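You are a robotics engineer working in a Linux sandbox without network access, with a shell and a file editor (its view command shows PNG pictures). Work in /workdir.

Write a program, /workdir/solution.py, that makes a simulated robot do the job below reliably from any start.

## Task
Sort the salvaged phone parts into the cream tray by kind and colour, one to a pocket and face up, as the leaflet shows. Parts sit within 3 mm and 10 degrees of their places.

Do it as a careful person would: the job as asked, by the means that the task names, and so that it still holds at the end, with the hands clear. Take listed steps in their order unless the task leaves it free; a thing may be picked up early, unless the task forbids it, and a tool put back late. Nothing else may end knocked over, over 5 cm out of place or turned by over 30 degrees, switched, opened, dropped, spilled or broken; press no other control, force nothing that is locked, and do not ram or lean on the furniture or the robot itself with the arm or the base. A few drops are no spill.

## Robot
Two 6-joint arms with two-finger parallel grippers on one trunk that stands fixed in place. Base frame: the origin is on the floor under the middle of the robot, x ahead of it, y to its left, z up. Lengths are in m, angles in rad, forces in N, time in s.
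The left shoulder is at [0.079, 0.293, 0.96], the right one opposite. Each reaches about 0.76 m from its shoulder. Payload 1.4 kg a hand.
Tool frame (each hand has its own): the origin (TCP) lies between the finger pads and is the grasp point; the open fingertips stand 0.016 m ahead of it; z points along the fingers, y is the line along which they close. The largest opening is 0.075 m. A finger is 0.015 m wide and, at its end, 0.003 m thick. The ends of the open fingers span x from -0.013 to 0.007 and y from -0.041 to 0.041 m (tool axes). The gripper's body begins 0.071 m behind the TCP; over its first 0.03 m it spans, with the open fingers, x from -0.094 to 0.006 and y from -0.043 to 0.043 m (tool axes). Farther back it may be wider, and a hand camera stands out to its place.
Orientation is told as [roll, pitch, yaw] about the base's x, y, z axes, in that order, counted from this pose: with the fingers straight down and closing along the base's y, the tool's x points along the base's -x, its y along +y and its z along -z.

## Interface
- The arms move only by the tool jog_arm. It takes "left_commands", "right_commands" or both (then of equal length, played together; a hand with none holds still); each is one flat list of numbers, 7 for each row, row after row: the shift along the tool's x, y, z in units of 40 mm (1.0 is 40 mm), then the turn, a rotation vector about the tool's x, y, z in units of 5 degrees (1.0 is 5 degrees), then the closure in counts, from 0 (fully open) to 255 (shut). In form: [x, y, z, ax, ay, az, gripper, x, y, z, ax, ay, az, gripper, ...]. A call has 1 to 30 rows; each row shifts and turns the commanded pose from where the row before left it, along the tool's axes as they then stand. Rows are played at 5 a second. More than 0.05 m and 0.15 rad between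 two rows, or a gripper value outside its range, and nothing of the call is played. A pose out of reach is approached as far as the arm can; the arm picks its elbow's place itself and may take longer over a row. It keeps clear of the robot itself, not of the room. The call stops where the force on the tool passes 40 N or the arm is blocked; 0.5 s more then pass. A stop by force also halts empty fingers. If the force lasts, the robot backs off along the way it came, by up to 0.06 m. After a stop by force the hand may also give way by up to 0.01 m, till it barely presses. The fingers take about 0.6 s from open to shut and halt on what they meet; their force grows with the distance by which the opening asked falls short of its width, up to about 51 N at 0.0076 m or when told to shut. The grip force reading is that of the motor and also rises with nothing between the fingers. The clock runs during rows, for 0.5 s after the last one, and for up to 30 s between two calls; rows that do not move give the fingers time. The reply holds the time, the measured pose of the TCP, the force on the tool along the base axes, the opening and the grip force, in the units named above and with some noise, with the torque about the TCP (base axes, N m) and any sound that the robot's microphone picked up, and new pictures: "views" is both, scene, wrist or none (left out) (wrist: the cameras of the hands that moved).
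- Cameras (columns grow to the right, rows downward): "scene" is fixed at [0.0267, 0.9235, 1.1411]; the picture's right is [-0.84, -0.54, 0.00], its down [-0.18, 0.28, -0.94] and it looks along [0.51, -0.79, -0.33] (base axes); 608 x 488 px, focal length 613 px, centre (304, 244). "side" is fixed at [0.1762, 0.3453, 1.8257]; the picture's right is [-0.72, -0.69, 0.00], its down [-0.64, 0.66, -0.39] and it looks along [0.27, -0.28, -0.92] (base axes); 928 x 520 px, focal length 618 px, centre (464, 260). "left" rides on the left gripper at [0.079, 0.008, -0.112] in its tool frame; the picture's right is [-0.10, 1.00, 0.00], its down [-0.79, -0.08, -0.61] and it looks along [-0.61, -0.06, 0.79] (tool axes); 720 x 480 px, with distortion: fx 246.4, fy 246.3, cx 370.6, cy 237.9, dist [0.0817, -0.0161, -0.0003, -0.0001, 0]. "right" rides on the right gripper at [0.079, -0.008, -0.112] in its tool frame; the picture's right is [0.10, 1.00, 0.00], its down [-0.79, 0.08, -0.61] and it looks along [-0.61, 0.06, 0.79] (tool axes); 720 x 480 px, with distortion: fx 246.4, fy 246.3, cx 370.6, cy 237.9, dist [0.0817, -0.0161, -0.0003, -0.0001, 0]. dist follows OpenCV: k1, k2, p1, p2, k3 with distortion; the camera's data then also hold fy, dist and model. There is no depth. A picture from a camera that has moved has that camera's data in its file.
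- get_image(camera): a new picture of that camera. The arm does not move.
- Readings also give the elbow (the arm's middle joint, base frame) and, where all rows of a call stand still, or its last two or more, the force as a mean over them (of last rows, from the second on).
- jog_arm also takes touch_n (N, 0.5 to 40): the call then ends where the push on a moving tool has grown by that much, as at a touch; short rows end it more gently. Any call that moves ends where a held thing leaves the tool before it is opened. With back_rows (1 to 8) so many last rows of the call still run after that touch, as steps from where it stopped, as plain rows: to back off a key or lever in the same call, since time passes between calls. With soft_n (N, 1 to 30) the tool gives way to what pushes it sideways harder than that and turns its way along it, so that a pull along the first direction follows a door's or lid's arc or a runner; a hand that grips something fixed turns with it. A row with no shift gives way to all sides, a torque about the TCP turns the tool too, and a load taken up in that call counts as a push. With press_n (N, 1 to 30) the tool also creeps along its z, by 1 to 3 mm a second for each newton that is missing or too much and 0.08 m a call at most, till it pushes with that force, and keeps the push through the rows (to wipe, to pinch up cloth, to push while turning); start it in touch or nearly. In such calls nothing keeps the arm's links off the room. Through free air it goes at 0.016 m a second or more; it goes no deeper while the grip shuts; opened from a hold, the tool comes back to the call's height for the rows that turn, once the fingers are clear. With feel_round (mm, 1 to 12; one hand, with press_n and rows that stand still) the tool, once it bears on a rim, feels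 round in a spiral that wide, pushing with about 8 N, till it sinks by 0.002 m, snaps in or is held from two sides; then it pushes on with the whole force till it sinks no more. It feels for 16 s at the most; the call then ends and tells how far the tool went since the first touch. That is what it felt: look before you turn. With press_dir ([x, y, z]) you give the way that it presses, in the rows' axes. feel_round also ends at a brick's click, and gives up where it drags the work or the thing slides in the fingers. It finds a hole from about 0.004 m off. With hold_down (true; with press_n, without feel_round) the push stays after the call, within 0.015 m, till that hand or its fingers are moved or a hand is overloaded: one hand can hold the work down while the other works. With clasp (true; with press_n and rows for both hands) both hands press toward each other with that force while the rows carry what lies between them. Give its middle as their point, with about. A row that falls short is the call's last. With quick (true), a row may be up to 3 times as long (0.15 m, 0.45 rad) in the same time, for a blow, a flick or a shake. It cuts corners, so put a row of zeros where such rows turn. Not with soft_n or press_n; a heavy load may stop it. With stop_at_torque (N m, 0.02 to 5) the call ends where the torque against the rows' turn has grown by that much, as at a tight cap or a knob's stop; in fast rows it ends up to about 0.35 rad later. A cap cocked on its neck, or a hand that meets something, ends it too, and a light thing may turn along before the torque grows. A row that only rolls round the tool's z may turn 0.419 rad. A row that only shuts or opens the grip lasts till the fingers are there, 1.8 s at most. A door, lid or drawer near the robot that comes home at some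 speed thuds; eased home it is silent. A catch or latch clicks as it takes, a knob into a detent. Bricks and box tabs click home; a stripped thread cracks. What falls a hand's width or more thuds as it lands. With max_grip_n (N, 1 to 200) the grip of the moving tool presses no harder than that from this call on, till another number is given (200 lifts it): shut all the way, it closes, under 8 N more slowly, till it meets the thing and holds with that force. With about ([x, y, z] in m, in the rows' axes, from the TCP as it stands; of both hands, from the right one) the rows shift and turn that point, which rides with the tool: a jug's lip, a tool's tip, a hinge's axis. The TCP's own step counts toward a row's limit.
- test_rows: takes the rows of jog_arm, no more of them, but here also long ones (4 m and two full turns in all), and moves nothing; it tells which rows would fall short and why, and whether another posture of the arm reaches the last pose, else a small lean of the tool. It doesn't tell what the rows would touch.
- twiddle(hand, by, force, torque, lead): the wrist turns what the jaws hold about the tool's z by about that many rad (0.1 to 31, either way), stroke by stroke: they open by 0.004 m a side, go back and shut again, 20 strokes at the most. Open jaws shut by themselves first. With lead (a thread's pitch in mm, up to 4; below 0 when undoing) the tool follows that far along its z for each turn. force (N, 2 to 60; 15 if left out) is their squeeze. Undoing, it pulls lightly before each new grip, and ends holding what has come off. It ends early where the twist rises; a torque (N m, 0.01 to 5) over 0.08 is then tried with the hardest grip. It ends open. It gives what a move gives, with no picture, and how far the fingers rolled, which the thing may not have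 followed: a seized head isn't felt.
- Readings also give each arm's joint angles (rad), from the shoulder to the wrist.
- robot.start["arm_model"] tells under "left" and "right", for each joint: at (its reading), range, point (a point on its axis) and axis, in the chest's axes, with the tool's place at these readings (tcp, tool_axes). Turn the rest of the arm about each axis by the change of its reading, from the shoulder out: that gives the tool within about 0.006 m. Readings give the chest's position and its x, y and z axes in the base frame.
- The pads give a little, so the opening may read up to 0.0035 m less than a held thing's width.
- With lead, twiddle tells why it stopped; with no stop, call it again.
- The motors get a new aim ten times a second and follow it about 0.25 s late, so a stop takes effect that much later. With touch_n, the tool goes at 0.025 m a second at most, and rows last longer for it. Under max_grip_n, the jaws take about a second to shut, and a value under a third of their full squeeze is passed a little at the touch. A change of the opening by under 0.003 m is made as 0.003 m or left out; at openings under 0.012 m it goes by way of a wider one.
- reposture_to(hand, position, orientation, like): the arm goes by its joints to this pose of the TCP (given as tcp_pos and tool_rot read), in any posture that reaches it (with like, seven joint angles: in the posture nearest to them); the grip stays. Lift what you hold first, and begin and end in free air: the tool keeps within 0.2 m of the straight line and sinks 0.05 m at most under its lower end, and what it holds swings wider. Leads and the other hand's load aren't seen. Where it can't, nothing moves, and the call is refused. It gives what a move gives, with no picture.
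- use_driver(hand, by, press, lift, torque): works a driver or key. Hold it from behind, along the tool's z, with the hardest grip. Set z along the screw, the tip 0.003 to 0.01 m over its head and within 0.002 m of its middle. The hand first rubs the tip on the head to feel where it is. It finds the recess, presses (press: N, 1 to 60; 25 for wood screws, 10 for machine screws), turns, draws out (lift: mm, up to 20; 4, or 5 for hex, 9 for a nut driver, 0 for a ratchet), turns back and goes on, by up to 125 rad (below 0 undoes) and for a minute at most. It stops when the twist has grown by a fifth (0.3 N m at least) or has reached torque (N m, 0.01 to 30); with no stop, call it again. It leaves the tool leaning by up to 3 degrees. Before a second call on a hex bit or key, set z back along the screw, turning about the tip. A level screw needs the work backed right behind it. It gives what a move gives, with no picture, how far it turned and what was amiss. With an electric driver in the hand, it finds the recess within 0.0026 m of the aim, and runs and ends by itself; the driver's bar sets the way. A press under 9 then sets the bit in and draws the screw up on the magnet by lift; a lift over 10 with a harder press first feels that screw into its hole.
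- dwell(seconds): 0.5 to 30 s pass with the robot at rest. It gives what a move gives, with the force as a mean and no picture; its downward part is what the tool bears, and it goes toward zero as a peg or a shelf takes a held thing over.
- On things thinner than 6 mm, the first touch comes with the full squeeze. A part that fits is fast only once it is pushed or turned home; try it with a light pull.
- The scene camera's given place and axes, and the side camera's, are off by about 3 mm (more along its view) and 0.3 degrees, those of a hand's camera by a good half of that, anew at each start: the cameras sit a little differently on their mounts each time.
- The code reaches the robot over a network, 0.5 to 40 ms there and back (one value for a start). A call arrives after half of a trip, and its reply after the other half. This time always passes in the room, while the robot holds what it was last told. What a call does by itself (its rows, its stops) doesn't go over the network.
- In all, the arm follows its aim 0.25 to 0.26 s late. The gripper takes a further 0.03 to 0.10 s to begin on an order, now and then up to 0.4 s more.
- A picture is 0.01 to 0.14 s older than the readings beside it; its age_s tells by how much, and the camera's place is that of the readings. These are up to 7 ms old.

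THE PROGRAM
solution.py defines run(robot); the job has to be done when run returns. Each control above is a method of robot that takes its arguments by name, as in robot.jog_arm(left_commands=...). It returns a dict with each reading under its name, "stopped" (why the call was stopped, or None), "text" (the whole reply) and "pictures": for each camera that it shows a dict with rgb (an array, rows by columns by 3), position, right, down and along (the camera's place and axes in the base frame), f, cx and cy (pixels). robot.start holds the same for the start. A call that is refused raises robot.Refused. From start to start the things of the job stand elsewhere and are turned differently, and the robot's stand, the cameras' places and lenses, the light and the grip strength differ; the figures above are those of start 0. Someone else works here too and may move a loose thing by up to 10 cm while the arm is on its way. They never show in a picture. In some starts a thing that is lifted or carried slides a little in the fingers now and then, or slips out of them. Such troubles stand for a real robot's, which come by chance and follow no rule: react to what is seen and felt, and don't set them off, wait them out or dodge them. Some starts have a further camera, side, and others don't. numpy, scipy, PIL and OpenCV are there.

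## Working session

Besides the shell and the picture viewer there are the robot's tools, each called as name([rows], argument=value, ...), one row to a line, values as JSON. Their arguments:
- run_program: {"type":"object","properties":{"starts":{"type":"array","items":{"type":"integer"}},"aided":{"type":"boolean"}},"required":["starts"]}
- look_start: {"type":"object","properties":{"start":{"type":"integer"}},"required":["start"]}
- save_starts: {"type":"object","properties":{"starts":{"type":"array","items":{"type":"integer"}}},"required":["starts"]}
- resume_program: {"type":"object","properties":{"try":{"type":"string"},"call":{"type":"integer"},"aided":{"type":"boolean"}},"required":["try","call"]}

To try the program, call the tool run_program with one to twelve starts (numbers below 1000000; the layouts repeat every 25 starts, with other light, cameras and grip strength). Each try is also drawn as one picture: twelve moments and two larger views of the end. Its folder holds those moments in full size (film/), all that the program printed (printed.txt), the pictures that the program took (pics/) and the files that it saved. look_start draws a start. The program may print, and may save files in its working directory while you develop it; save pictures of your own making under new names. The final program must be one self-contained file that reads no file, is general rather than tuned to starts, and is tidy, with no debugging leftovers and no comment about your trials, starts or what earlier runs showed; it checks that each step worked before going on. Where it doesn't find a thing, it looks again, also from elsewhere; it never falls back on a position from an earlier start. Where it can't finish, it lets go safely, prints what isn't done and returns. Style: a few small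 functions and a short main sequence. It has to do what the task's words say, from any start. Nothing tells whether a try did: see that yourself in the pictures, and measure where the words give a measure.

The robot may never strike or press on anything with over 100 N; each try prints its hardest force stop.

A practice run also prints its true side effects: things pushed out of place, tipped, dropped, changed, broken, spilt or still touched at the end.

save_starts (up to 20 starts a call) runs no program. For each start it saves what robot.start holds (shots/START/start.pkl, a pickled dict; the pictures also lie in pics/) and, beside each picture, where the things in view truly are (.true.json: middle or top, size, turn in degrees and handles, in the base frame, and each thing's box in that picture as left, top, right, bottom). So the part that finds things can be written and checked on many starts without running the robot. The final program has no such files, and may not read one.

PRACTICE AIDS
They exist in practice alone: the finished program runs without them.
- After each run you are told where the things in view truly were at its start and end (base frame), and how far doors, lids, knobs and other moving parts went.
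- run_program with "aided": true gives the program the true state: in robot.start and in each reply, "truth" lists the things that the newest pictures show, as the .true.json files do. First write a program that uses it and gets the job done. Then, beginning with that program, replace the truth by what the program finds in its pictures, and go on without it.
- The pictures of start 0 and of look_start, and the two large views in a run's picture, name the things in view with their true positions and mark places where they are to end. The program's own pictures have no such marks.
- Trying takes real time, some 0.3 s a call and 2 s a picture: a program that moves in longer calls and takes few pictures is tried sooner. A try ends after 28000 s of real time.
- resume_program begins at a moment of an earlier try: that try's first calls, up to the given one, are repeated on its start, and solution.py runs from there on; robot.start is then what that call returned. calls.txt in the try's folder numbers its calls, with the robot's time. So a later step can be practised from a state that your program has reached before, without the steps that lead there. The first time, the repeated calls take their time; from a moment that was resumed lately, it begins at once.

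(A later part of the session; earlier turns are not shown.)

```bash
cd /workdir/dev; cat p1_geometry.py p2_vision.py
```

```text
"""Sorts the phone parts into the tray. All places are told from the middle of the tray's floor, where it is first seen."""
from copy import copy
from dataclasses import dataclass, replace
from itertools import product

import cv2
import numpy as np
from scipy.optimize import linprog
from scipy.spatial.transform import Rotation

MM = 1e-3
norm, inv = np.linalg.norm, np.linalg.inv


# ---------------------------------------------------------------- geometry

def unit(v):
    return v / (norm(v, axis=-1, keepdims=True) + 1e-12)


def turn(v):
    return Rotation.from_rotvec(v).as_matrix()


def pose(p, R=np.eye(3)):
    T = np.eye(4)
    T[:3, :3], T[:3, 3] = R, p
    return T


def level(p, yaw=0.0):
    return pose(p, turn([0, 0, yaw]))


def heading(T):
    return np.arctan2(-T[0, 1], T[1, 1])


def flattened(T, z=0):
    return level([*T[:2, 3], z], heading(T))


def apply(T, P):
    return P @ T[:3, :3].T + T[:3, 3]


def moved(T, d):
    return pose(T[:3, 3] + d[:3], turn(d[3:]) @ T[:3, :3])


def raised(T, dz):
    return pose([0, 0, dz]) @ T


def diff(A, B):
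    return np.r_[(A - B)[:3, 3], Rotation.from_matrix(A[:3, :3] @ B[:3, :3].T).as_rotvec()]


def gap(A, B):
    return norm((A - B)[:2, 3])


def rect(x0, x1, y0, y1):
    return np.array([(x0, y0), (x1, y0), (x1, y1), (x0, y1)], float)


def disc(r, x=0, y=0, n=16):
    a = (np.arange(n) + 0.5) * 2 * np.pi / n
    return np.c_[x + r * np.cos(a), y + r * np.sin(a)]


def rounded(x, y, r):
    corners = disc(r, n=24)
    return corners + np.sign(corners) * [x - r, y - r]


def edges(poly, z, inside=(0, 0, 0), depth=0, style=0, step=2.0):
    """Edge points of a polygon in mm: place, tangent, depth of the side below, style, and how the colour inside differs, if known."""
    rows = []
    for a, b, step in zip(poly, np.roll(poly, -1, 0), np.resize(step, len(poly))):
        n = max(1, int(norm(b - a) / step))
        rows += [[*(a + (b - a) * (i + 0.5) / n) * MM, z * MM, *(b - a) / norm(b - a), 0, depth * MM, style, *inside] for i in range(n)]
    return np.array(rows)


def placed(T, E):
    return np.c_[apply(T, E[:, :3]), E[:, 3:6] @ T[:3, :3].T, E[:, 6:]]


def cells(P):
    """The index of points in a map of the whole table."""
    return tuple(np.clip(np.rint(P[..., :2] / MM).astype(int) + np.array(MAP) // 2, 0, np.array(MAP) - 1).T)


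def paint(canvas, poly, T, value):
    """Fills a polygon (mm, in the frame T) on a map with a pixel for each mm and the origin at its middle."""
    xy = (poly @ T[:2, :2].T + T[:2, 3] / MM + np.array(canvas.shape) // 2)[:, ::-1]
    return cv2.fillPoly(canvas, [(xy * 16).round().astype(np.int32)], float(value), shift=4)


# ---------------------------------------------------------------- the things on the table (sizes in mm)

@dataclass(eq=False)
class Kind:
    name: str
    size: tuple
    edges: np.ndarray
    mark: np.ndarray  # the edges of what is printed in its pocket
    face: float  # the height of the face that is looked for, with its tinted shape, the holes in that, and spots to take its colour from
    tinted: np.ndarray
    holes: tuple
    spots: np.ndarray
    hues: dict = None  # log red / green and log blue / green
    symmetry: int = 1
    grip_at: tuple = (0, 0)  # where to take it by its ends, and by its sides
    tips: tuple = (-2.5, 0.8)  # the best and the greatest height of the fingertips over its underside
    turned: 'Kind' = None  # for a tumbled part, what it is after a quarter turn toward face up

    @property
    def tall(self):
        return self.size[2] > 5


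PLATE = np.array([(-11.5, -19.8), (-8.5, -22), (2, -22), (2, -12), (11.5, -12), (11.5, 3.7), (8, 3.7), (8, 15), (3, 15), (3, 22), (-11.5, 22)])
SHIELD, PORT, WINDOW = rect(-10.6, -2.3, 13.8, 21.7), rect(-11.5, -4.1, -4.5, 4.5), rect(-5.4, 5.4, -15.4, 1.2)
LINE, FACING, DYED = 1, 2, 3  # styles of edge: a printed line, one that shows only from its own side, the end of the part's own colour
DARK, LIGHT, GOLD, LENS, ORANGE = (-0.6, -0.6, -0.5), (0.6, 0.6, 0.5), (0.9, 0.4, -0.3), (-0.3, 0.3, 1.1), (0.75, 0, -0.75)
DYES = {'red': (0.91, 0.27, 0.32), 'yellow': (0.77, 0.59, 0.24), 'purple': (0.6, 0.39, 0.7)}
BOARD = Kind('board', (23, 44, 3.2),
             np.vstack([edges(PLATE, 0.7, DARK, 0.7), edges(SHIELD, 2.9), edges(PORT, 3.1),
                        edges(disc(2.2, -7.4, -9.5, 8), 2.2, GOLD), edges(rect(7.9, 9.5, -8.3, 2.3), 2.4, GOLD, step=2.5)]),
             edges(rect(-5.72, 5.72, -10.95, 10.95), 0, DARK, step=3.7), 1, PLATE, (SHIELD, PORT),
             np.array([*product((2, 4), range(-9, 14, 3)), *product((-6, -8), (7, 9, 11))]),
             {'blue': (-0.38, 0.3), 'green': (-0.5, -0.48), 'black': (0.02, -0.04)}, grip_at=(-3.5, -4))
HOLDER = Kind('holder', (15, 36, 2),
              np.vstack([edges(rect(-7.3, 7.3, -18, 18), 1.5, depth=1.5, style=DYED, step=[1.2, 2.5]),
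                         edges(WINDOW[::-1], 1.5, depth=1.5, style=DYED, step=[1.5, 2.5]), edges(rect(-4.5, 4.5, -15.4, -13), 1, DARK, step=[1.5, 2.5])[7:13]]),
              edges(rect(-3.8, 3.8, -8.95, 8.95), 0, DARK, step=3.5), 1.5, rect(-7.3, 7.3, -18, 18), (WINDOW,),
              np.array([*product((-6, 6), range(-16, 17, 4)), *product((-3, 0, 3), (-16.7, 3, 9, 16))]), {'red': (1.02, 0.1), 'yellow': (0.21, -0.72), 'purple': (0.34, 0.5)})
BEZEL = Kind('bezel', (32, 32, 3),
             np.vstack([edges(rounded(16, 16, 8.2), 2.3, depth=2.3), edges(disc(9.5, n=24), 3, DARK), edges(disc(3.7, n=10), 3, LENS)]),
             edges(disc(7.44), 0, style=LINE), 3, disc(9.5), (), disc(13.5), symmetry=4)
MODULE = Kind('module', (14, 14, 7.5),
              np.vstack([edges(rect(-6.9, 6.9, -6.9, 6.9), 6, depth=6), edges(rect(-6.4, 6.4, -6.4, 6.4), 6, LIGHT, style=FACING),
                         edges(rect(-7, 7, -7, 7), 0.8, -np.array(GOLD), style=FACING), edges(disc(4.7), 7.3, DARK), edges(disc(2.1, n=10), 7.3, LENS)]),
              edges(disc(2.8), 0, style=LINE), 7.2, disc(1.9), (), disc(6.2), symmetry=4, tips=(2.5, 4))
BODY, STRIPE, BACK = rect(-2.6, 3.6, -6.5, 6.5), rect(2.5, 4.4, -6.9, 6.9), rect(-7, 7, -7, 7)
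ON_ITS_SIDE = Kind('module', (7.5, 14, 14),
                   np.vstack([edges(BODY, 13.5, depth=13, step=[1.5, 2]), edges(STRIPE, 13.8, ORANGE, step=1.5),
                              [[*corner * MM, z * MM, 0, 0, 1, 0, 0, 0, 0, 0] for corner in BODY for z in (2.5, 5.5, 8.5, 11.5)]]),
                   None, 13.7, rect(3, 4, -7, 7), (), disc(5) * [0, 1], grip_at=(-2, 0), tips=(2, 6), turned=MODULE)
FACE_DOWN = Kind('module', (14, 14, 7.5), np.vstack([edges(BACK, 7.5), edges(BACK * 0.95, 7, DARK, 5.5, FACING)]),
                 None, 7.5, BACK, (), disc(5), symmetry=4, tips=(2, 3.5), turned=ON_ITS_SIDE)


@dataclass(eq=False)
class Part:
    """A part where it lies, or as a pocket is to hold it. T is the middle of its underside."""
    kind: Kind
    colour: str
    T: np.ndarray
    trust: float = 1

    def __str__(self):
        return f'{self.colour} {self.kind.name}' if self.kind in (BOARD, HOLDER) else self.kind.name

    @property
    def edges(self):
        E = self.kind.edges.copy()
        E[E[:, 7] == DYED, 8:] = DYES.get(self.colour, 0)
        return E

    def outline(self, margin=0):
        x, y = np.array(self.kind.size[:2]) / 2 + margin
        return rounded(x, y, 2 + margin + 6 * (self.kind is BEZEL))

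    def layer(self, z, margin=0, step=0.7):
        """A grid of points over the part, z mm above its underside."""
        x, y = (np.linspace(-half, half, int(2 * half / step) + 2) for half in np.array(self.kind.size[:2]) / 2 + margin)
        return np.stack(np.meshgrid(x, y, z), -1).reshape(-1, 3) * MM

    def touches(self, other, margin):
        a, b = ((part.outline(margin / 2) @ part.T[:2, :2].T + part.T[:2, 3] / MM).astype(np.float32) for part in (self, other))
        return cv2.intersectConvexConvex(a, b)[0] > 0

    def like(self, other):
        return self.kind.name == other.kind.name and self.colour == other.colour

    def fills(self, pocket):
        twist = abs((heading(inv(pocket.T) @ self.T) * self.kind.symmetry + np.pi) % (2 * np.pi) - np.pi) / self.kind.symmetry
        square = twist < 0.14 or self.kind is MODULE  # a module's turn is hard to see, but twisted it can't get down between the walls
        face_up = self.T[2, 2] > 0.997 and not self.kind.turned
        return self.like(pocket) and face_up and square and gap(self.T, pocket.T) < 0.0021 and self.T[2, 3] < 0.0014

    def hides(self, other):
        """Whether other is only another sighting of this part, or of a piece of it."""
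        if other.kind.tall:
            return gap(self.T, other.T) < 0.013 and (self.kind.tall or other.trust < self.trust / 2)
        return gap(self.T, other.T) < (0.012 if other.trust > 0.7 * self.trust else 0.031) and (not self.kind.tall or other.kind is BEZEL)


POCKETS = [Part(kind, colour, pose([x * MM, y * MM, 0])) for kind, colour, x, y in (
    [(BOARD, c, x, y) for c, y in (('blue', 100.3), ('green', 0), ('black', -100.3)) for x in (86.9, 47.8)]
    + [(HOLDER, c, x, y) for c, x in (('red', -7.35), ('yellow', -42.45), ('purple', -77.55)) for y in (-65.2, -124.35)]
    + [(BEZEL, 'black', x, y) for x in (-17.4, -68.55) for y in (43.1, -3.05)]
    + [(MODULE, 'black', x, y) for x in (-17.4, -68.55) for y in (135.5, 97.3)])]
TABLE, MAT_TOP, RIB_TOP, WALL = -7 * MM, -4 * MM, 3 * MM, 3 * MM
MAP = (641, 1201)
RIM, FLOOR = rounded(114.5, 173.5, 30), rounded(102, 160, 18)
DIVIDERS = [rect(18, 24.5, -165, 165), rect(-108, 20, 70, 76.5), rect(-108, 20, -35.5, -29)]
MAT, RIBS = rounded(160, 95, 12), [rect(-148, 156, y - 9, y + 9) for y in (-46, 46)]


# ---------------------------------------------------------------- pictures

def finger_edges(width):
    lines = np.array([[(-11, 0.05, 9.3), (-26, 0.45, -7.5)], [(6.3, 3.9, 9), (6.3, 7.6, -11)], [(6.3, 10.3, -19), (6.3, 19.6, -41)]]) * MM
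    return np.array([[*(a + (b - a) * t), *(b - a) / norm(b - a), 0, 0, 0, 0, 0] for side in (1, -1)
                     for a, b in (lines + [0, width / 2, 0]) * [1, side, 1] for t in np.linspace(0, 1, 12)])


def gripper_hulls(width):
    finger = np.array([(7, 0, 16), (7, 4, 16), (-8, 0, 15), (7, 9, -14), (-30, 0, -14)]) * MM
    root = np.array([(7, 0, -14), (7, 9, -14), (-30, 0, -14), (7, 26, -57), (7, 26, -75), (-60, 0, -45), (-60, 0, -75), (7, 0, -75)]) * MM
    body = np.array(list(product((12, -94), (-50, 50), (-70, -150)))) * MM
    return [(h + [0, width / 2, 0]) * [1, s, 1] for h in (finger, root) for s in (1, -1)] + [body]


def sample(img, uv):
    uv = uv.astype(np.float32)
    return cv2.remap(img, uv[..., 0], uv[..., 1], cv2.INTER_CUBIC if img.dtype == np.float32 else cv2.INTER_NEAREST)


class View:
    """A hand camera's picture, with its pose T and a mask of what the gripper leaves free."""

    def __init__(self, picture, mount=None, width=0):
        axes = np.array([picture[k] for k in ('right', 'down', 'along')]).T
        self.lens, self.T = picture, pose(picture['position'], Rotation.from_matrix(axes).as_matrix())
        self.img = cv2.GaussianBlur(picture['rgb'].astype(np.float32), (0, 0), 0.6)
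        self.placed, self.free = False, np.ones(self.img.shape[:2], np.uint8)
        for hull in gripper_hulls(width) if mount is not None else []:
            cv2.fillConvexPoly(self.free, cv2.convexHull(self.pixels(hull, mount).round().astype(np.int32)), 0)
        self.free = cv2.erode(self.free, np.ones((3, 3)), borderValue=0)

    def pixels(self, P, T=None):
        T = self.T if T is None else T
        q = (P - T[:3, 3]) @ T[:3, :3]
        x, y = np.moveaxis(q[..., :2] / np.maximum(q[..., 2:], 1e-2), -1, 0)
        k1, k2, p1, p2, _ = self.lens['dist']
        r2 = np.minimum(x * x + y * y, 3.6)
        d = 1 + k1 * r2 + k2 * r2 * r2
        x, y = x * d + 2 * p1 * x * y + p2 * (r2 + 2 * x * x), y * d + p1 * (r2 + 2 * y * y) + 2 * p2 * x * y
        return np.stack([self.lens['f'] * x + self.lens['cx'], self.lens['fy'] * y + self.lens['cy']], -1)

    def shows(self, E):
        """Which of these points are in sight."""
        return sample(self.free, self.pixels(E[None, :, :3]))[0] > 0

    def steepness(self, P):
        """The sine of the angle at which the camera looks down on points."""
        sight = self.T[:3, 3] - P
        return sight[..., 2] / norm(sight, axis=-1)

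    def shows_well(self, part):
        return self.shows(placed(part.T, part.kind.edges)).mean() > 0.85 and self.steepness(part.T[:3, 3]) > 0.42

    def from_above(self, middle, shape):
        """The picture as a map of the level plane through middle, a pixel to the mm, and where that map is of use."""
        xs, ys = ((np.arange(n) - n // 2) * MM for n in shape)
        P = middle + np.stack(np.broadcast_arrays(xs[:, None], ys, 0), -1)
        uv = self.pixels(P)
        return np.maximum(sample(self.img, uv), 0), sample(self.free, uv) * (norm(P - self.T[:3, 3], axis=2) < 0.3)

    def profiles(self, E, T, shifts):
        """Edge strength across each visible model edge, and how far a change of T shifts that edge."""
        P, t = E[:, :3].copy(), E[:, 3:6]
        sight = apply(inv(T), self.T[:3, 3]) - P
        facing = (sight * np.cross(t, [0, 0, 1])).sum(1) / norm(sight, axis=1)
        P[:, 2] -= (facing > 0) * E[:, 6]
        P = apply(T, P)
        uv = self.pixels(P)
        D = np.stack([self.pixels(P + step) - uv for step in np.eye(3) * 1e-5], 2) * 1e5
        n = unit(np.einsum('ijk,ik->ij', D, t @ T[:3, :3].T)[:, ::-1] * [1, -1])
        g = np.einsum('ij,ijk->ik', n, D)
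        across = np.arange(shifts[0] - 2, shifts[-1] + 2.1, 0.5)
        colours = sample(self.img, uv[:, None] + across[:, None] * n[:, None])
        step, outside = colours[:, 5:-3] - colours[:, 3:-5], unit(colours[:, :3].mean(1) + 1)
        dye = unit(E[:, 8:] - outside * (E[:, 8:] * outside).sum(1, keepdims=True))  # a contrast that is blind to shadows on the ground
        contrast = np.where(E[:, 7:8] == DYED, 2.2 * dye - 0.22 * outside, E[:, 8:])
        step = np.where(E[:, 8:].any(1)[:, None], np.einsum('ijk,ik->ij', step, contrast), norm(step, axis=2))
        line = (colours[:, 8:] + colours[:, :-8] - 2 * colours[:, 4:-4]).mean(2)
        seen = (sample(self.free, uv[None])[0] > 0) & ((E[:, 7] != FACING) | (facing > 0.2))
        return np.maximum(np.where(E[:, 7:8] == LINE, line, step), 0)[seen], np.c_[g, np.cross(P - T[:3, 3], g)][seen]


def search(S, J, shifts, sigma):
    """The change of pose, sampled within about sigma, that puts the most edges on strong ones."""
    S, best, dice = S / (S + 30), np.zeros(6), np.random.default_rng(0)
    for spread in (1.3, 0.5, 0.25, 0.12):
        D = best + dice.normal(size=(800, 6)) * sigma * spread
        D[0] = best
        k = np.clip((D @ J.T - shifts[0]) * 2 + 0.5, 0, len(shifts) - 1).astype(int)
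        best = D[(S[np.arange(len(S)), k].mean(1) - 0.002 * ((D / sigma) ** 2).sum(1)).argmax()]
    return best


def nearest_peaks(S, shifts):
    peaks = np.where((S[:, 1:-1] >= S[:, 2:]) & (S[:, 1:-1] > S[:, :-2]), S[:, 1:-1], 0)
    i, k = np.arange(len(S)), (peaks * np.exp(-(shifts[1:-1] / shifts[-1]) ** 2)).argmax(1)
    a, b, c = S[i, k], S[i, k + 1], S[i, k + 2]
    return shifts[k + 1] + 0.25 * np.clip((a - c) / np.minimum(a - 2 * b + c, -1e-6), -1, 1), np.clip((peaks[i, k] - 6) / 14, 0, 1)


def fit(E, prior, views, sigma, reaches=(8, 3, 2, 1.5)):
    """Moves an edge model onto the pictures. Gives its pose, the share of edges that agree, and the information matrix."""
    T, sigma = prior, np.array(sigma)
    stiffness = np.diag(sigma ** -2)
    for reach in reaches:
        shifts = np.arange(-reach, reach + 0.1, 0.5)
        S, J = (np.vstack(a) for a in zip(*[view.profiles(E, T, shifts) for view in views]))
        if len(S) < 8:
            return prior, 0, np.zeros((6, 6))
        if reach > 4:
            T = moved(T, search(S, J, shifts, sigma))
            continue
        e, weight = nearest_peaks(S, shifts)
        d = np.zeros(6)
        for scale in (0.6, 0.4, 0.3, 0.25):
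            w = weight / (1 + ((e - J @ d) / (scale * reach)) ** 2) ** 2 / 0.5 ** 2
            H = J.T @ (w[:, None] * J)
            d = np.linalg.solve(H + stiffness, J.T @ (w * e) - stiffness @ diff(T, prior))
        T = moved(T, d)
    return T, (weight * np.exp(-((e - J @ d) / 0.7) ** 2)).sum() / max(len(S), 20), H


# ---------------------------------------------------------------- finding things

LYING, RESTING = [0.002, 0.002, 0.002, 0.05, 0.05, 0.12], [0.001, 0.001, 0.0008, 0.02, 0.02, 0.1]


def matches(feature, valid, poly, holes, yaws, least):
    """Poses on a map at which the feature is high in a shape and low around it, with their correlation, the best first."""
    half, scores = int(norm(poly, axis=1).max() + 4), []
    feature, valid = (cv2.copyMakeBorder(m.astype(np.float32), *[half] * 4, cv2.BORDER_CONSTANT) for m in (feature, valid))
    for yaw in yaws:
        T = level([0, 0, 0], yaw)
        shape = paint(np.zeros((2 * half + 1,) * 2, np.float32), poly, T, 1)
        window = cv2.dilate(shape, np.ones((7, 7)))
        for hole in holes:
            paint(shape, hole, T, 0)
        n = window.sum()
        shape = (shape - shape.sum() / n) * window
        both, mean, square = (cv2.matchTemplate(m, t / n, cv2.TM_CCORR) for m, t in ((feature, shape), (feature, window), (feature ** 2, window)))
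        scores.append(both / np.sqrt((square - mean ** 2 + 0.02) * (shape ** 2).sum() / n))
    best, which = np.max(scores, 0) * valid[half:-half, half:-half], np.argmax(scores, 0)
    peaks = np.argwhere((best == cv2.dilate(best, np.ones((13, 13)))) & (best > least))
    return [(level([*(p - np.array(best.shape) // 2) * MM, 0], yaws[which[*p]]), best[*p]) for p in sorted(peaks, key=lambda p: -best[*p])]


def colour_of(kind, T, view):
    """The colour of a part of this kind at T, or None if the picture shows something else there. Bezels and modules count as black."""
    def logs(spots):
        return np.log(np.maximum(sample(view.img, view.pixels(apply(T, np.c_[spots, [kind.face] * len(spots)] * MM))[None])[0], 0) + 12)

    def off(seen, hue):
        return norm(seen[:, ::2] - seen[:, 1:2] - hue, axis=1)

    seen = logs(kind.spots)
    if kind.hues:
        votes = {colour: (off(seen, hue) < 0.14 + 0.3 * norm(hue)).mean() for colour, hue in kind.hues.items()}
        return max(votes, key=votes.get) if max(votes.values()) > 0.2 else None
    if kind is FACE_DOWN:
        right = (np.median(seen, 0) @ [[1, 0], [-1, 1], [0, -1]] > [0.33, 0.7]).all()
    elif kind is ON_ITS_SIDE:
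        right = off(seen, 0).mean() < 0.25 and (np.median(logs(kind.spots + [3.4, 0]) - seen, 0) @ [[1, 1], [0, 0], [0, -1]] > 0.35).all()
    else:
        lens, ring, body = (logs(kind.spots * r) for r in (0.14, 0.54, 0.95))
        plain = np.percentile(off(ring, 0), 75) < 0.25 and ((body - ring).mean(1) > 0.15).mean() > 0.7
        right = plain and (np.median(lens, 0) - np.percentile(ring, 30, 0)) @ [-0.5, -0.5, 1] > 0.08
    return 'black' if right else None


def slid(T, eye, z):
    """The pose that the eye sees in the same direction at the height z."""
    return pose(eye + (T[:3, 3] - eye) * (z - eye[2]) / (T[2, 3] - eye[2]), T[:3, :3])


def resting(part, T, ground):
    """The pose in which a part at T comes to rest on the ground."""
    P = part.layer(0, -1.2, 2.5) @ T[:3, :3].T
    *slope, z = linprog([0, 0, 1], -np.c_[P[:, :2], np.ones(len(P))], -ground[cells(P + T[:3, 3])], bounds=(-0.8, 0.8)).x
    R = Rotation.align_vectors([[*-np.array(slope), 1]], [T[:3, 2]])[0].as_matrix()
    return pose([*T[:2, 3], z], R @ T[:3, :3])


def refit(part, T, like, view, sigma):
    """Fits a part from the height and tilt of the pose like, with its face where the picture shows that of T."""
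    face = np.array([0, 0, part.kind.face * MM])
    T = slid(pose(apply(T, face), like[:3, :3]), view.T[:3, 3], apply(like, face)[2]) @ pose(-face)
    return fit(part.edges, T, [view], sigma, (5, 3, 2, 1.5))[:2]


def aslant(part, T, view, ground):
    """The best fit for a part that may lie on something unknown. A module is too small to show its distance: tipped, it is taken to touch the ground."""
    tilts = [(0, 0), *disc(0.35, n=6), *disc(0.7, n=10)]
    likes = [T] + [pose([0, 0, z], turn([*tilt, 0]) @ turn([0, 0, heading(T) + yaw]))
                   for z, tilt, yaw in product((-0.002, 0.004), tilts, (0, 0.8) if part.kind is MODULE else (0,))]
    best = max((refit(part, T, like, view, [0.002] * 3 + [0.1, 0.1, 0.25]) for like in likes), key=lambda f: f[1])[0]
    best, share = max((refit(part, best, raised(best, dz), view, LYING) for dz in (-0.003, 0, 0.003)), key=lambda f: f[1])
    if part.kind is MODULE and best[2, 2] < 0.94:
        underside = apply(best, part.layer(0))
        best = refit(part, best, raised(best, ground[cells(underside)].min() - underside[:, 2].min()), view, RESTING)[0]
    return best, share


def locate(part, view, ground, spread, enough):
    """A part's pose near part.T and the share of its edges that agree. It rests on the ground, unless not enough of them agree with that."""
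    T = fit(part.edges, part.T, [view], [spread, spread, 0.001, 0.02, 0.02, 0.1], (max(5, spread * 3000), 5, 3, 2, 1.5))[0]
    rests = [resting(part, moved(T, [*shift, 0, 0, 0, 0]), ground) for shift in [(0, 0), *disc(0.003, n=6), *disc(0.007, n=8)]]
    firsts = [refit(part, T, rest, view, RESTING)[0] for rest in {tuple(np.rint(rest[2] * [12, 12, 0, 700])): rest for rest in rests}.values()]
    best = max((refit(part, S, resting(part, S, ground), view, RESTING) for S in firsts), key=lambda f: f[1] + 0.06 * (f[0][2, 2] > 0.999))
    free = aslant(part, T, view, ground) if best[1] < enough else best
    return free if free[1] > max(best[1] + 0.12, 0.56) else best


def find_parts(view, ground, tumbled):
    """The parts that a picture seems to show, tumbled modules too if asked, each with how well its shape matched."""
    eye, found = view.T[:3, 3], []
    middle = np.r_[eye[:2] + 0.1 * view.T[:2, 2], 0.003]
    img, valid = view.from_above(middle, (341, 421))
    red, green, blue = np.moveaxis(np.log(img + 12), 2, 0)
    features = [(BOARD, -blue, 0.38), (BOARD, 2 * red - 5.2 * green + 2.8 * blue, 0.38), (HOLDER, red - np.minimum(green, blue), 0.35),
                (BEZEL, -green, 0.38), (MODULE, 3 * blue - 1.5 * (red + green), 0.29)]
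    if tumbled:
        features += [(ON_ITS_SIDE, 2 * red - 1.2 * blue, 0.3), (FACE_DOWN, red - blue, 0.5)]
    for kind, feature, least in features if valid.any() else ():
        feature = np.where(valid, feature - np.median(feature[valid > 0]), 0)
        round_shape = kind in (BEZEL, MODULE)
        yaws = np.radians([0] if round_shape else np.arange(0, 360 / kind.symmetry, 12))
        for T, score in matches(feature, valid, kind.tinted, kind.holes, yaws, least)[:30]:
            T = pose(middle) @ T
            for _ in range(2):
                T = slid(T, eye, ground[cells(T[:3, 3])] + kind.face * MM)
            T = raised(T, -kind.face * MM)
            if view.shows_well(Part(kind, None, T)) and (colour := colour_of(kind, T, view)):
                starts = [T @ level([0, 0, 0], a) for a in np.radians([0, 22, 45, 68] if round_shape else [0, 180])]
                T, share, _ = max((fit(Part(kind, colour, S).edges, S, [view], LYING, (5, 3, 2, 1.5)) for S in starts), key=lambda f: f[1])
                found += [(Part(kind, colour, T, share * score), score)] if share > 0.27 else []
    return sorted(found, key=lambda f: -f[0].trust)


def find_mat(views):
    """The pose of the blue mat in these pictures, or None."""
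    total, count = np.zeros(MAP), np.zeros(MAP)
    for view in views:
        img, valid = view.from_above([0, 0, MAT_TOP], MAP)
        total, count = total + valid * np.log((img[..., 2] + 12) / (img[..., 0] + 12)), count + valid
    if not count.any():
        return None
    blueness = total / np.maximum(count, 1)
    blue = (blueness > np.percentile(blueness[count > 0], 35) + 0.3) & (count > 0)
    for outline in cv2.findContours(cv2.morphologyEx(blue.T.astype(np.uint8), cv2.MORPH_OPEN, np.ones((9, 9))), cv2.RETR_EXTERNAL, cv2.CHAIN_APPROX_SIMPLE)[0]:
        a, b, c, _ = sorted((cv2.boxPoints(cv2.minAreaRect(outline)) - np.array(MAP) // 2) * MM, key=lambda p: p[0])
        if abs(norm(a - b) - 0.19) < 0.012 and norm(c - a) > 0.22:
            yaw = np.arctan((a - b)[0] / (b - a)[1])
            return level([*(a + b) / 2, 0], yaw) @ pose([0.16, 0, 0])
```

```bash
cd /workdir/dev; cat p3_tray.py p4_arm.py p5_scene.py
```

```text
LABELS = {'blue': (-1.1, -0.6, -0.1), 'green': (-1, -0.4, -1), 'black': (-1.4, -1.3, -1.2),
          'red': (-0.2, -1.3, -1.1), 'yellow': (0, -0.2, -0.8), 'purple': (-0.5, -0.9, -0.1)}
MARKS = np.vstack([placed(pocket.T, pocket.kind.mark) for pocket in POCKETS])


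def find_tray(view):
    """The tray's pose in a picture, from its coloured labels, or None."""
    tint = np.log((view.img + 8) / (cv2.medianBlur(view.lens['rgb'], 41) + 8.0))
    count, blobs, stats, centres = cv2.connectedComponentsWithStats((tint.min(2) < -0.45) * view.free)
    pairs = []
    for i in range(1, count):
        if 15 < stats[i, 4] < 1500:
            colour = np.median(tint[blobs == i], 0)
            name = max(LABELS, key=lambda c: colour @ LABELS[c] / norm(LABELS[c]))
            pairs += [(*pocket.T[:3, 3], *centres[i]) for pocket in POCKETS[:12] if pocket.colour == name]
    if len(pairs) < 10:
        return None
    P, uv = np.hsplit(np.array(pairs), [3])
    K = np.array([[view.lens['f'], 0, view.lens['cx']], [0, view.lens['fy'], view.lens['cy']], [0, 0, 1]])
    dice, best = np.random.default_rng(0), (4, None)
    for _ in range(4000):
        pick = dice.choice(len(P), 3, replace=False)
        for r, t in zip(*cv2.solveP3P(P[pick], uv[pick], K, np.array(view.lens['dist']), cv2.SOLVEPNP_AP3P)[1:]):
            T = view.T @ pose(t.ravel(), turn(np.nan_to_num(r.ravel())))
            if np.trace(T[:3, :3]) > 2.93 and abs(T[2, 3]) < 0.06:
                best = max(best, (np.exp(-((view.pixels(apply(T, P)) - uv) ** 2).sum(1) / 9).sum(), T), key=lambda b: b[0])
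    if best[1] is not None:
        T, share, _ = fit(MARKS, best[1], [view], [0.002] * 3 + [0.01] * 3, (6, 3, 2, 1.5))
        return T if share > 0.55 else None


def refind_tray(view, tray, pockets, landmarks):
    """The pose of a tray that has been shifted, from the dark labels and parts on its floor, or None."""
    img, valid = view.from_above(tray[:3, 3], (441, 561))
    brightness = np.log(img.min(2) + 25)
    feature = np.where(valid, np.minimum(brightness - cv2.medianBlur(np.uint8(brightness * 40), 61) / 40, 0), 0)
    yaws = heading(tray) + np.radians(np.arange(-36, 37, 3))
    for T, _ in matches(feature, np.ones_like(valid), FLOOR, pockets, yaws, 0.02)[:3]:
        T, share, _ = fit(placed(inv(tray), landmarks), pose(tray[:3, 3]) @ T, [view], [0.003, 0.003, 0.001, 0.005, 0.005, 0.025], (12, 5, 3, 2, 1.5))
        if share > 0.48 and view.shows(placed(T @ inv(tray), landmarks)).sum() > 80:
            return flattened(T)


# ---------------------------------------------------------------- arms

JOINTS = [0, 1, 3, 4, 5, 6]
DOWN = np.diag([-1.0, 1.0, -1.0])
TIP, CAMERA = np.array([0.007, 0, 0.016]), np.array([0.079, 0, -0.112])  # the fingers' foremost corner and the camera, in the tool's frame
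BULK = np.array([(x, y, z) for x, z in ((0.06, -0.15), (-0.1, -0.1)) for y in (-0.02, 0.02)])  # what comes nearest to the trunk
WIDE, GRIP_FORCE = 0.075, 12
LAG, SAG = np.array([4.5, 18.5, 8.5, 6, 7, 7]) / 1000, np.array([0, 4, 0, 1, 0, 0]) / 1000  # how far friction and weight keep each joint off its aim
SCATTER, BACKLASH = np.array([2, 3, 4.5, 3, 2.5, 2]) / 1000, 0.0033
# An arm's reading errors: six joint offsets, the hand's pose on the wrist, the size of the backlash, the place of the base.
ERROR_SIGMA = np.r_[[0.015] * 6, [0.005] * 3, [0.04] * 3, 0.4, 0.2, 0.2, 0.005]
FOUND = 0.42  # the share of a model's edges that must agree with a picture
MODEL_NOISE = np.diag(np.square([0.0008] * 3 + [0.0035] * 3))


def hand(tip, yaw=0.0, lean=0.0):
    """The tool's pose with the fingertips at tip, pointing down and, by lean, ahead."""
    R = turn([0, 0, yaw]) @ turn([0, -lean, 0]) @ DOWN
    return pose(np.asarray(tip) - R @ TIP, R)


class Arm:
    """One arm. It learns from its camera where the hand truly is, and allows for friction when it moves."""

    def __init__(self, robot, side):
        self.robot, self.side, self.sign = robot, side, 1 if side == 'left' else -1
        model = robot.start['arm_model'][side]
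        chest = pose(robot.start['chest position'], Rotation.from_matrix(np.array(robot.start['chest axes']).T).as_matrix())
        self.zero, self.limits = np.array(model['at'])[JOINTS], np.array(model['range'])[JOINTS]
        self.points, self.axes = apply(chest, np.array(model['point'])[JOINTS]), np.array(model['axis'])[JOINTS] @ chest[:3, :3].T
        self.axes /= norm(self.axes, axis=1, keepdims=True)
        self.tool = chest @ pose(model['tcp'], Rotation.from_matrix(np.array(model['tool_axes']).T).as_matrix())
        self.errors, self.doubt = np.r_[np.zeros(15), -0.727], np.diag(ERROR_SIGMA ** 2)
        self.fix, self.slack, self.opening, self.q, self.parked = np.eye(4), 0.0, WIDE, self.zero, False
        self.read(robot.start)
        self.aim, self.steps, self.urge, self.mishaps = self.q, 0, np.zeros(6), []
        self.mount = self.given_mount = inv(self.forward(self.q)[0]) @ View(robot.start['pictures'][side]).T

    def forward(self, q):
        T, axes, points = np.eye(4), [], []
        for R, axis, point in zip(turn(self.axes * (q - self.zero)[:, None]), self.axes, self.points):
            axes.append(T[:3, :3] @ axis)
            points.append(apply(T, point))
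            T = T @ pose(point - R @ point, R)
        T = T @ self.tool
        return T, np.hstack([np.cross(axes, T[:3, 3] - points), axes]).T

    def model(self, q, slack, errors):
        T, J = self.forward(q + errors[:6] + np.eye(6)[0] * slack * (1 + errors[12]))
        return pose(errors[13:]) @ T @ moved(np.eye(4), errors[6:12]), J

    def true(self, q):
        T, J = self.model(q, self.slack, self.errors)
        return self.fix @ T, J

    @property
    def T(self):
        return self.true(self.q)[0]

    @property
    def base(self):
        return self.errors[13:]

    def solve(self, T, place, q):
        for _ in range(15):
            F, J = place(q)
            e = diff(T, F)
            if abs(e).max() < 2e-5:
                return q
            d = np.linalg.solve(J.T @ J + 1e-6 * np.eye(6), J.T @ e)
            q = np.clip(q + d / max(1, abs(d).max() / 0.7), *self.limits.T)

    def joints(self, T, margin=0.015):
        """The readings at which the hand is truly at T with the elbow bent, as a straight arm sways. None if out of reach."""
        dx, dy = (T[:3, 3] - self.base - self.points[0])[:2]
        azimuth = np.arctan2(dy, dx)
        roll = (heading(T) - azimuth + np.pi) % (2 * np.pi) - np.pi
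        q = self.solve(T, self.true, np.array([-azimuth * self.sign, 0.8, 1.4, 0.5, 1.57, roll * self.sign]))
        if q is not None and q[2] > 0.42 + 2 * margin and (abs(q - self.limits.mean(1)) < np.ptp(self.limits, axis=1) / 2 - margin).all():
            return q

    def strain(self, T):
        """How awkward a pose is: infinite near the leaflet, table or trunk and out of reach, and higher where something went wrong before."""
        beyond = apply(T, TIP)[0] - 0.055
        near_leaflet = abs(T[1, 3]) < 0.25 and np.arcsin(T[0, 2]) < min(0.53, max(9 * beyond, 4 * beyond) - 0.02)
        near_table, near_trunk = not -0.78 < T[2, 0] < 0.5, (apply(T, BULK) - self.base)[:, 0].min() < 0.2
        if near_leaflet or near_table or near_trunk or (q := self.joints(T, 0.12)) is None:
            return np.inf
        limits = (abs(2 * (q - self.limits.mean(1)) / np.ptp(self.limits, axis=1)) ** 4).sum() / 2
        return limits + 0.25 / (q[2] - 0.4) + sum(np.exp(-norm(diff(T, M) * [20, 20, 0, 4, 4, 4]) ** 2) * 0.7 for M in self.mishaps)

    def read(self, reply):
        T = pose(reply[self.side + '_tcp_pos'], Rotation.from_euler('xyz', reply[self.side + '_tool_rot']).as_matrix() @ DOWN)
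        q = np.array(reply[self.side + '_joint angles'])[JOINTS]
        F, J = self.forward(q)
        weights = np.array([20, 20, 20, 4, 4, 4])
        q = q + np.linalg.lstsq(np.vstack([J * weights[:, None], np.eye(6)]), np.r_[diff(T, F) * weights, np.zeros(6)], rcond=None)[0]
        self.slack = np.clip(self.slack + self.q[0] - q[0], -BACKLASH, BACKLASH)
        self.q, self.width = q, reply[self.side + '_grip_width']

    def jog(self, steps, **options):
        rows = [float(v) for step in steps for v in (*step, 255 * (1 - self.opening / WIDE))]
        reply = self.robot.jog_arm(**{self.side + '_commands': rows}, views='none', **options)
        self.read(reply)
        if reply['stopped']:
            self.aim, self.steps = self.q, 0
        return not reply['stopped']

    def drive(self, aim):
        """Takes the commanded pose to that of the joint angles aim, with an even rise or fall. False if the arm was stopped."""
        A, B = self.forward(self.aim)[0], self.forward(aim)[0]
        n = int(max(gap(A, B) / 0.03, abs(A - B)[2, 3] / 0.012, abs(aim - self.aim).sum() / 0.14)) + 1
        path = [self.forward(q)[0] for q in np.linspace(self.aim, aim, n + 1)]
        path = [raised(T, z - T[2, 3]) for T, z in zip(path, np.linspace(A[2, 3], B[2, 3], n + 1))]
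        steps = [diff(inv(a) @ b, np.eye(4)) / ([0.04] * 3 + [np.radians(5)] * 3) for a, b in zip(path, path[1:] + [B])]
        self.aim = aim
        return all(self.jog(steps[i:i + 30]) for i in range(0, len(steps), 30))

    def step(self, change):
        """Turns the joints by change, allowing for their friction, and learns from the result where the robot's own aim lies."""
        way, before = np.sign(change) * (abs(change) > 0.001), self.q
        urge = np.maximum(self.urge * way, 0)
        if not self.drive(self.q + change + way * (LAG + urge) - SAG):
            return False
        turned = (self.q - before) * way > 0.001
        self.steps, self.urge = self.steps + 1, way * np.minimum(urge + 0.003, 0.018) * ~turned
        self.aim = self.aim + turned * np.clip(self.q + way * LAG - SAG - self.aim, -0.02, 0.02) * max(0.12, 1 / (self.steps + 0.5))
        return True

    def miss(self, T):
        """From the fingertips' pose to theirs at T."""
        return diff(T @ pose(TIP), self.T @ pose(TIP))

    def go(self, T, within=0.008, tries=4):
        if gap(T, self.T) > 0.05:
            self.fix = np.eye(4)
        for _ in range(tries):
            q = self.joints(T)
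            if q is None or not self.step(q - self.q):
                return False
            if norm(self.miss(T)[:3]) < within:
                return True
        return False

    def settle(self, T, within, depth, tries=16):
        """Creeps up on T, to within so much sideways and in height. As a joint that turns stops a little off, it turns few of them."""
        weights = 1 / np.array([within, within, depth, 0.05, 0.05, 0.045])
        for leeway in np.linspace(1, 1.7, tries):
            F, J = self.true(self.q)
            miss = self.miss(T) * weights
            if max(norm(miss[:2]), *abs(miss[2:])) < leeway:
                return True
            J = np.vstack([J[:3] + np.cross(J[3:].T, F[:3, :3] @ TIP).T, J[3:]]) * weights[:, None]
            changes = [np.linalg.pinv(J * used) @ miss * used for used in list(product((0, 1), repeat=6))[1:]]
            if not self.step(min(changes, key=lambda d: norm(miss - J @ d) ** 2 + norm(J * (SCATTER * (d != 0) + 0.1 * abs(d))) ** 2 / 2)):
                break
        return False

    def shut(self):
        self.opening = 0
        self.jog([np.zeros(6)], max_grip_n=GRIP_FORCE)

    def open(self, by):
        self.opening = min(self.width + by, WIDE)
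        self.jog([np.zeros(6)])

    def reckoned(self, view):
        return self.model(view.q, view.slack, self.errors)[0]

    def look(self):
        view = View(self.robot.get_image(camera=self.side)['pictures'][self.side], self.mount, self.width)
        q = self.solve(view.T @ inv(self.given_mount), self.forward, self.q)
        view.q, view.slack = self.q if q is None else q, self.slack
        view.T = self.fix @ self.reckoned(view) @ self.mount
        return view

    def find_fingers(self, view):
        """Sets where the camera sits on the hand, from the outlines of the open fingers."""
        bare = View(view.lens)
        bare.T = self.given_mount
        T, share, _ = fit(finger_edges(self.width), np.eye(4), [bare], [0.002] * 3 + [0.003] * 3, (9, 3, 2, 1.5))
        if share > 0.6:
            view.T = view.T @ inv(self.mount) @ inv(T) @ self.given_mount
            self.mount = inv(T) @ self.given_mount
        return share > 0.6

    def sight(self, view, landmarks):
        """The hand's pose by the landmarks in a picture, the share of them that agree (None if few are in sight) and the information."""
        centre, steepness = pose((view.T @ inv(self.mount))[:3, 3]), view.steepness(landmarks[:, :3]) * view.shows(landmarks)
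        landmarks = landmarks[steepness > np.clip(np.sort(steepness)[-80], 0.25, 0.4)]
        if len(landmarks) < 40:
            return None, None, None
        near, far = (fit(placed(inv(centre), landmarks), centre, [view], np.repeat([0.0025, 0.008], 3) * spread, (*reaches, 5, 3, 2, 1.5))
                     for spread, reaches in ((1, [12]), (2, [20, 8])))
        T, share, H = far if far[1] > max(near[1] + 0.15, 0.5 if len(landmarks) > 100 else 0.65) else near
        return centre @ inv(T) @ view.T @ inv(self.mount), share, H

    def learn(self, view, seen, H):
        """Updates the reading errors from a picture that showed the hand's pose with information H. False if they can't explain it."""
        noise, errors = inv(H + np.eye(6)) + MODEL_NOISE, self.errors
        for _ in range(4):
            F = self.model(view.q, view.slack, errors)[0]
            J = np.array([diff(self.model(view.q, view.slack, errors + d)[0], F) * 1e5 for d in np.eye(16) * 1e-5]).T
            surprise, weight = diff(seen, F) + J @ (errors - self.errors), inv(J @ self.doubt @ J.T + noise)
            gain = self.doubt @ J.T @ weight
            before, errors = errors, self.errors + gain @ surprise
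            if abs(errors - before).max() < 0.005:
                break
        if surprise @ weight @ surprise > 40:
            return False
        self.errors, self.doubt = errors, self.doubt - gain @ J @ self.doubt
        return True

    def adopt(self, view, seen, H):
        """Takes the hand's pose from a picture, as far as that tells it better than the readings."""
        F = self.reckoned(view)
        T = moved(F, np.linalg.solve(H + inv(MODEL_NOISE) / 2, H @ diff(seen, F)))
        view.T, self.fix = T @ self.mount, T @ inv(F)


# ---------------------------------------------------------------- what is known of the table

SURE = 0.25
WORK_AREA = 0.5  # how far to either side of the tray parts are looked for


class Scene:
    def __init__(self):
        self.tray, self.pockets = np.eye(4), [replace(pocket) for pocket in POCKETS]
        self.parts, self.examined, self.mats, self.surveys = [], [], {}, 0
        self.draw_ground()

    def draw_ground(self):
        self.ground = np.full(MAP, TABLE, np.float32)
        layers = [(poly, T, z) for T in self.mats.values() for poly, z in ((MAT, MAT_TOP), (RIBS[0], RIB_TOP), (RIBS[1], RIB_TOP))]
        layers += [(RIM, self.tray, 0.01), (FLOOR, self.tray, 0)] + [(poly, self.tray, 0.008) for poly in DIVIDERS]
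        for pocket in self.pockets:
            x, y = np.array(pocket.kind.size[:2]) / 2
            layers += [(rect(-x - 3, x + 3, -y - 3, y + 3), pocket.T, WALL), (rect(-x - 1, x + 1, -y - 1, y + 1), pocket.T, 0)]
        for poly, T, z in layers:
            paint(self.ground, poly, T, z)

    def height(self, p):
        return self.ground[cells(p)]

    def in_tray(self, T):
        return (abs((inv(self.tray) @ T)[:2, 3]) < RIM.max(0) * MM).all()

    def move_tray(self, T):
        for thing in self.pockets + [part for part in self.parts if self.in_tray(part.T)]:
            thing.T = T @ inv(self.tray) @ thing.T
        self.tray = T
        self.draw_ground()

    def locate(self, part, view, spread):
        enough = 0 if part.kind.turned else 0.5 if self.in_tray(part.T) else 0.7 if part.kind is MODULE else 0.55
        return locate(part, view, self.ground, spread, enough)

    def seated_unknown(self, view):
        """Parts that seem to lie in pockets that were taken for empty, as find_parts gives them."""
        pockets = [pocket for pocket in self.pockets if not self.filling(pocket) and view.shows_well(pocket)]
        shares = [fit(pocket.edges, pocket.T, [view], RESTING, (5, 3, 2, 1.5))[1] for pocket in pockets]
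        return [(replace(pocket, trust=share ** 2), share) for pocket, share in zip(pockets, shares) if share > 0.5]

    def notice(self, view):
        """Adds the parts in a picture. Of two in one place the better sighting stays, and of each sort only the best are taken as sure."""
        module_lost = self.surveys > 0 and self.count(POCKETS[-1]) < 4
        for part, score in self.seated_unknown(view) + find_parts(view, self.ground, module_lost):
            if abs(part.T[1, 3]) < WORK_AREA and not any(other.hides(part) and other.trust > part.trust for other in self.parts):
                part.T, share = self.locate(part, view, 0.001)
                part.colour, part.trust = colour_of(part.kind, part.T, view), share * max(score, share)
                if part.colour and view.shows_well(part) and part.trust > (SURE if any(gap(part.T, T) < 0.03 for T in self.examined) else 0.15):
                    self.parts.append(part)
        for part in sorted(self.forget(lambda part: True), key=lambda part: -part.trust):
            if not any(other.hides(part) for other in self.parts):
                if sum(map(part.like, self.parts)) >= sum(map(part.like, POCKETS)):
                    part.trust = min(part.trust, SURE)
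                self.parts.append(part)

    def forget(self, which):
        gone = list(filter(which, self.loose()))
        self.parts = [part for part in self.parts if part not in gone]
        return gone

    def heights(self, without):
        """The ground with the other parts on it."""
        heights = self.ground.copy()
        for part in self.parts:
            if part is not without and part.trust > SURE:
                top = apply(part.T, part.layer(part.kind.size[2]))
                np.maximum.at(heights, cells(top), top[:, 2].astype(np.float32))
        return heights

    def rooms(self, T):
        """How far beside a part the fingers may come down. In the tray they must not get outside a pocket's walls."""
        return (0.002,) if self.in_tray(T) else (0.005, 0.003)

    def filling(self, pocket):
        return next((part for part in self.parts if part.trust > SURE and part.fills(pocket)), None)

    def count(self, part):
        return sum(other.like(part) and other.trust > SURE for other in self.parts)

    def loose(self):
        seated = [self.filling(pocket) for pocket in self.pockets]
        return [part for part in self.parts if part not in seated]

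    def in_the_way(self, part, pocket):
        """A loose part that lies on this part or its pocket, or close beside them."""
        return next((other for other in self.loose() if other is not part and other.trust > SURE and (
            other.touches(pocket, 6) or other.touches(part, 6) and other.kind.size[2] > part.kind.size[2])), None)

    def cover(self):
        """A module on or beside a rib, where it might lie on another part."""
        modules = [part for part in self.loose() if part.kind.tall and part.trust > SURE and not self.in_tray(part.T)
                   and np.isclose(self.height(apply(part.T, part.layer(0, 12))), RIB_TOP).any()]
        return max(modules, key=lambda part: part.T[2, 3], default=None)

    def landmarks(self):
        pairs = [(self.filling(pocket), pocket) for pocket in self.pockets]
        return np.vstack([placed(part.T, part.edges[::3]) if part else placed(pocket.T, pocket.kind.mark) for part, pocket in pairs])

    def dark_patches(self):
        """The outlines of the labels and parts in the pockets, in the tray's frame."""
        shapes = [pocket.kind.tinted if self.filling(pocket) else pocket.kind.mark[:, :2] / MM for pocket in self.pockets]
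        return [shape + pocket.T[:2, 3] / MM for shape, pocket in zip(shapes, POCKETS)]
```

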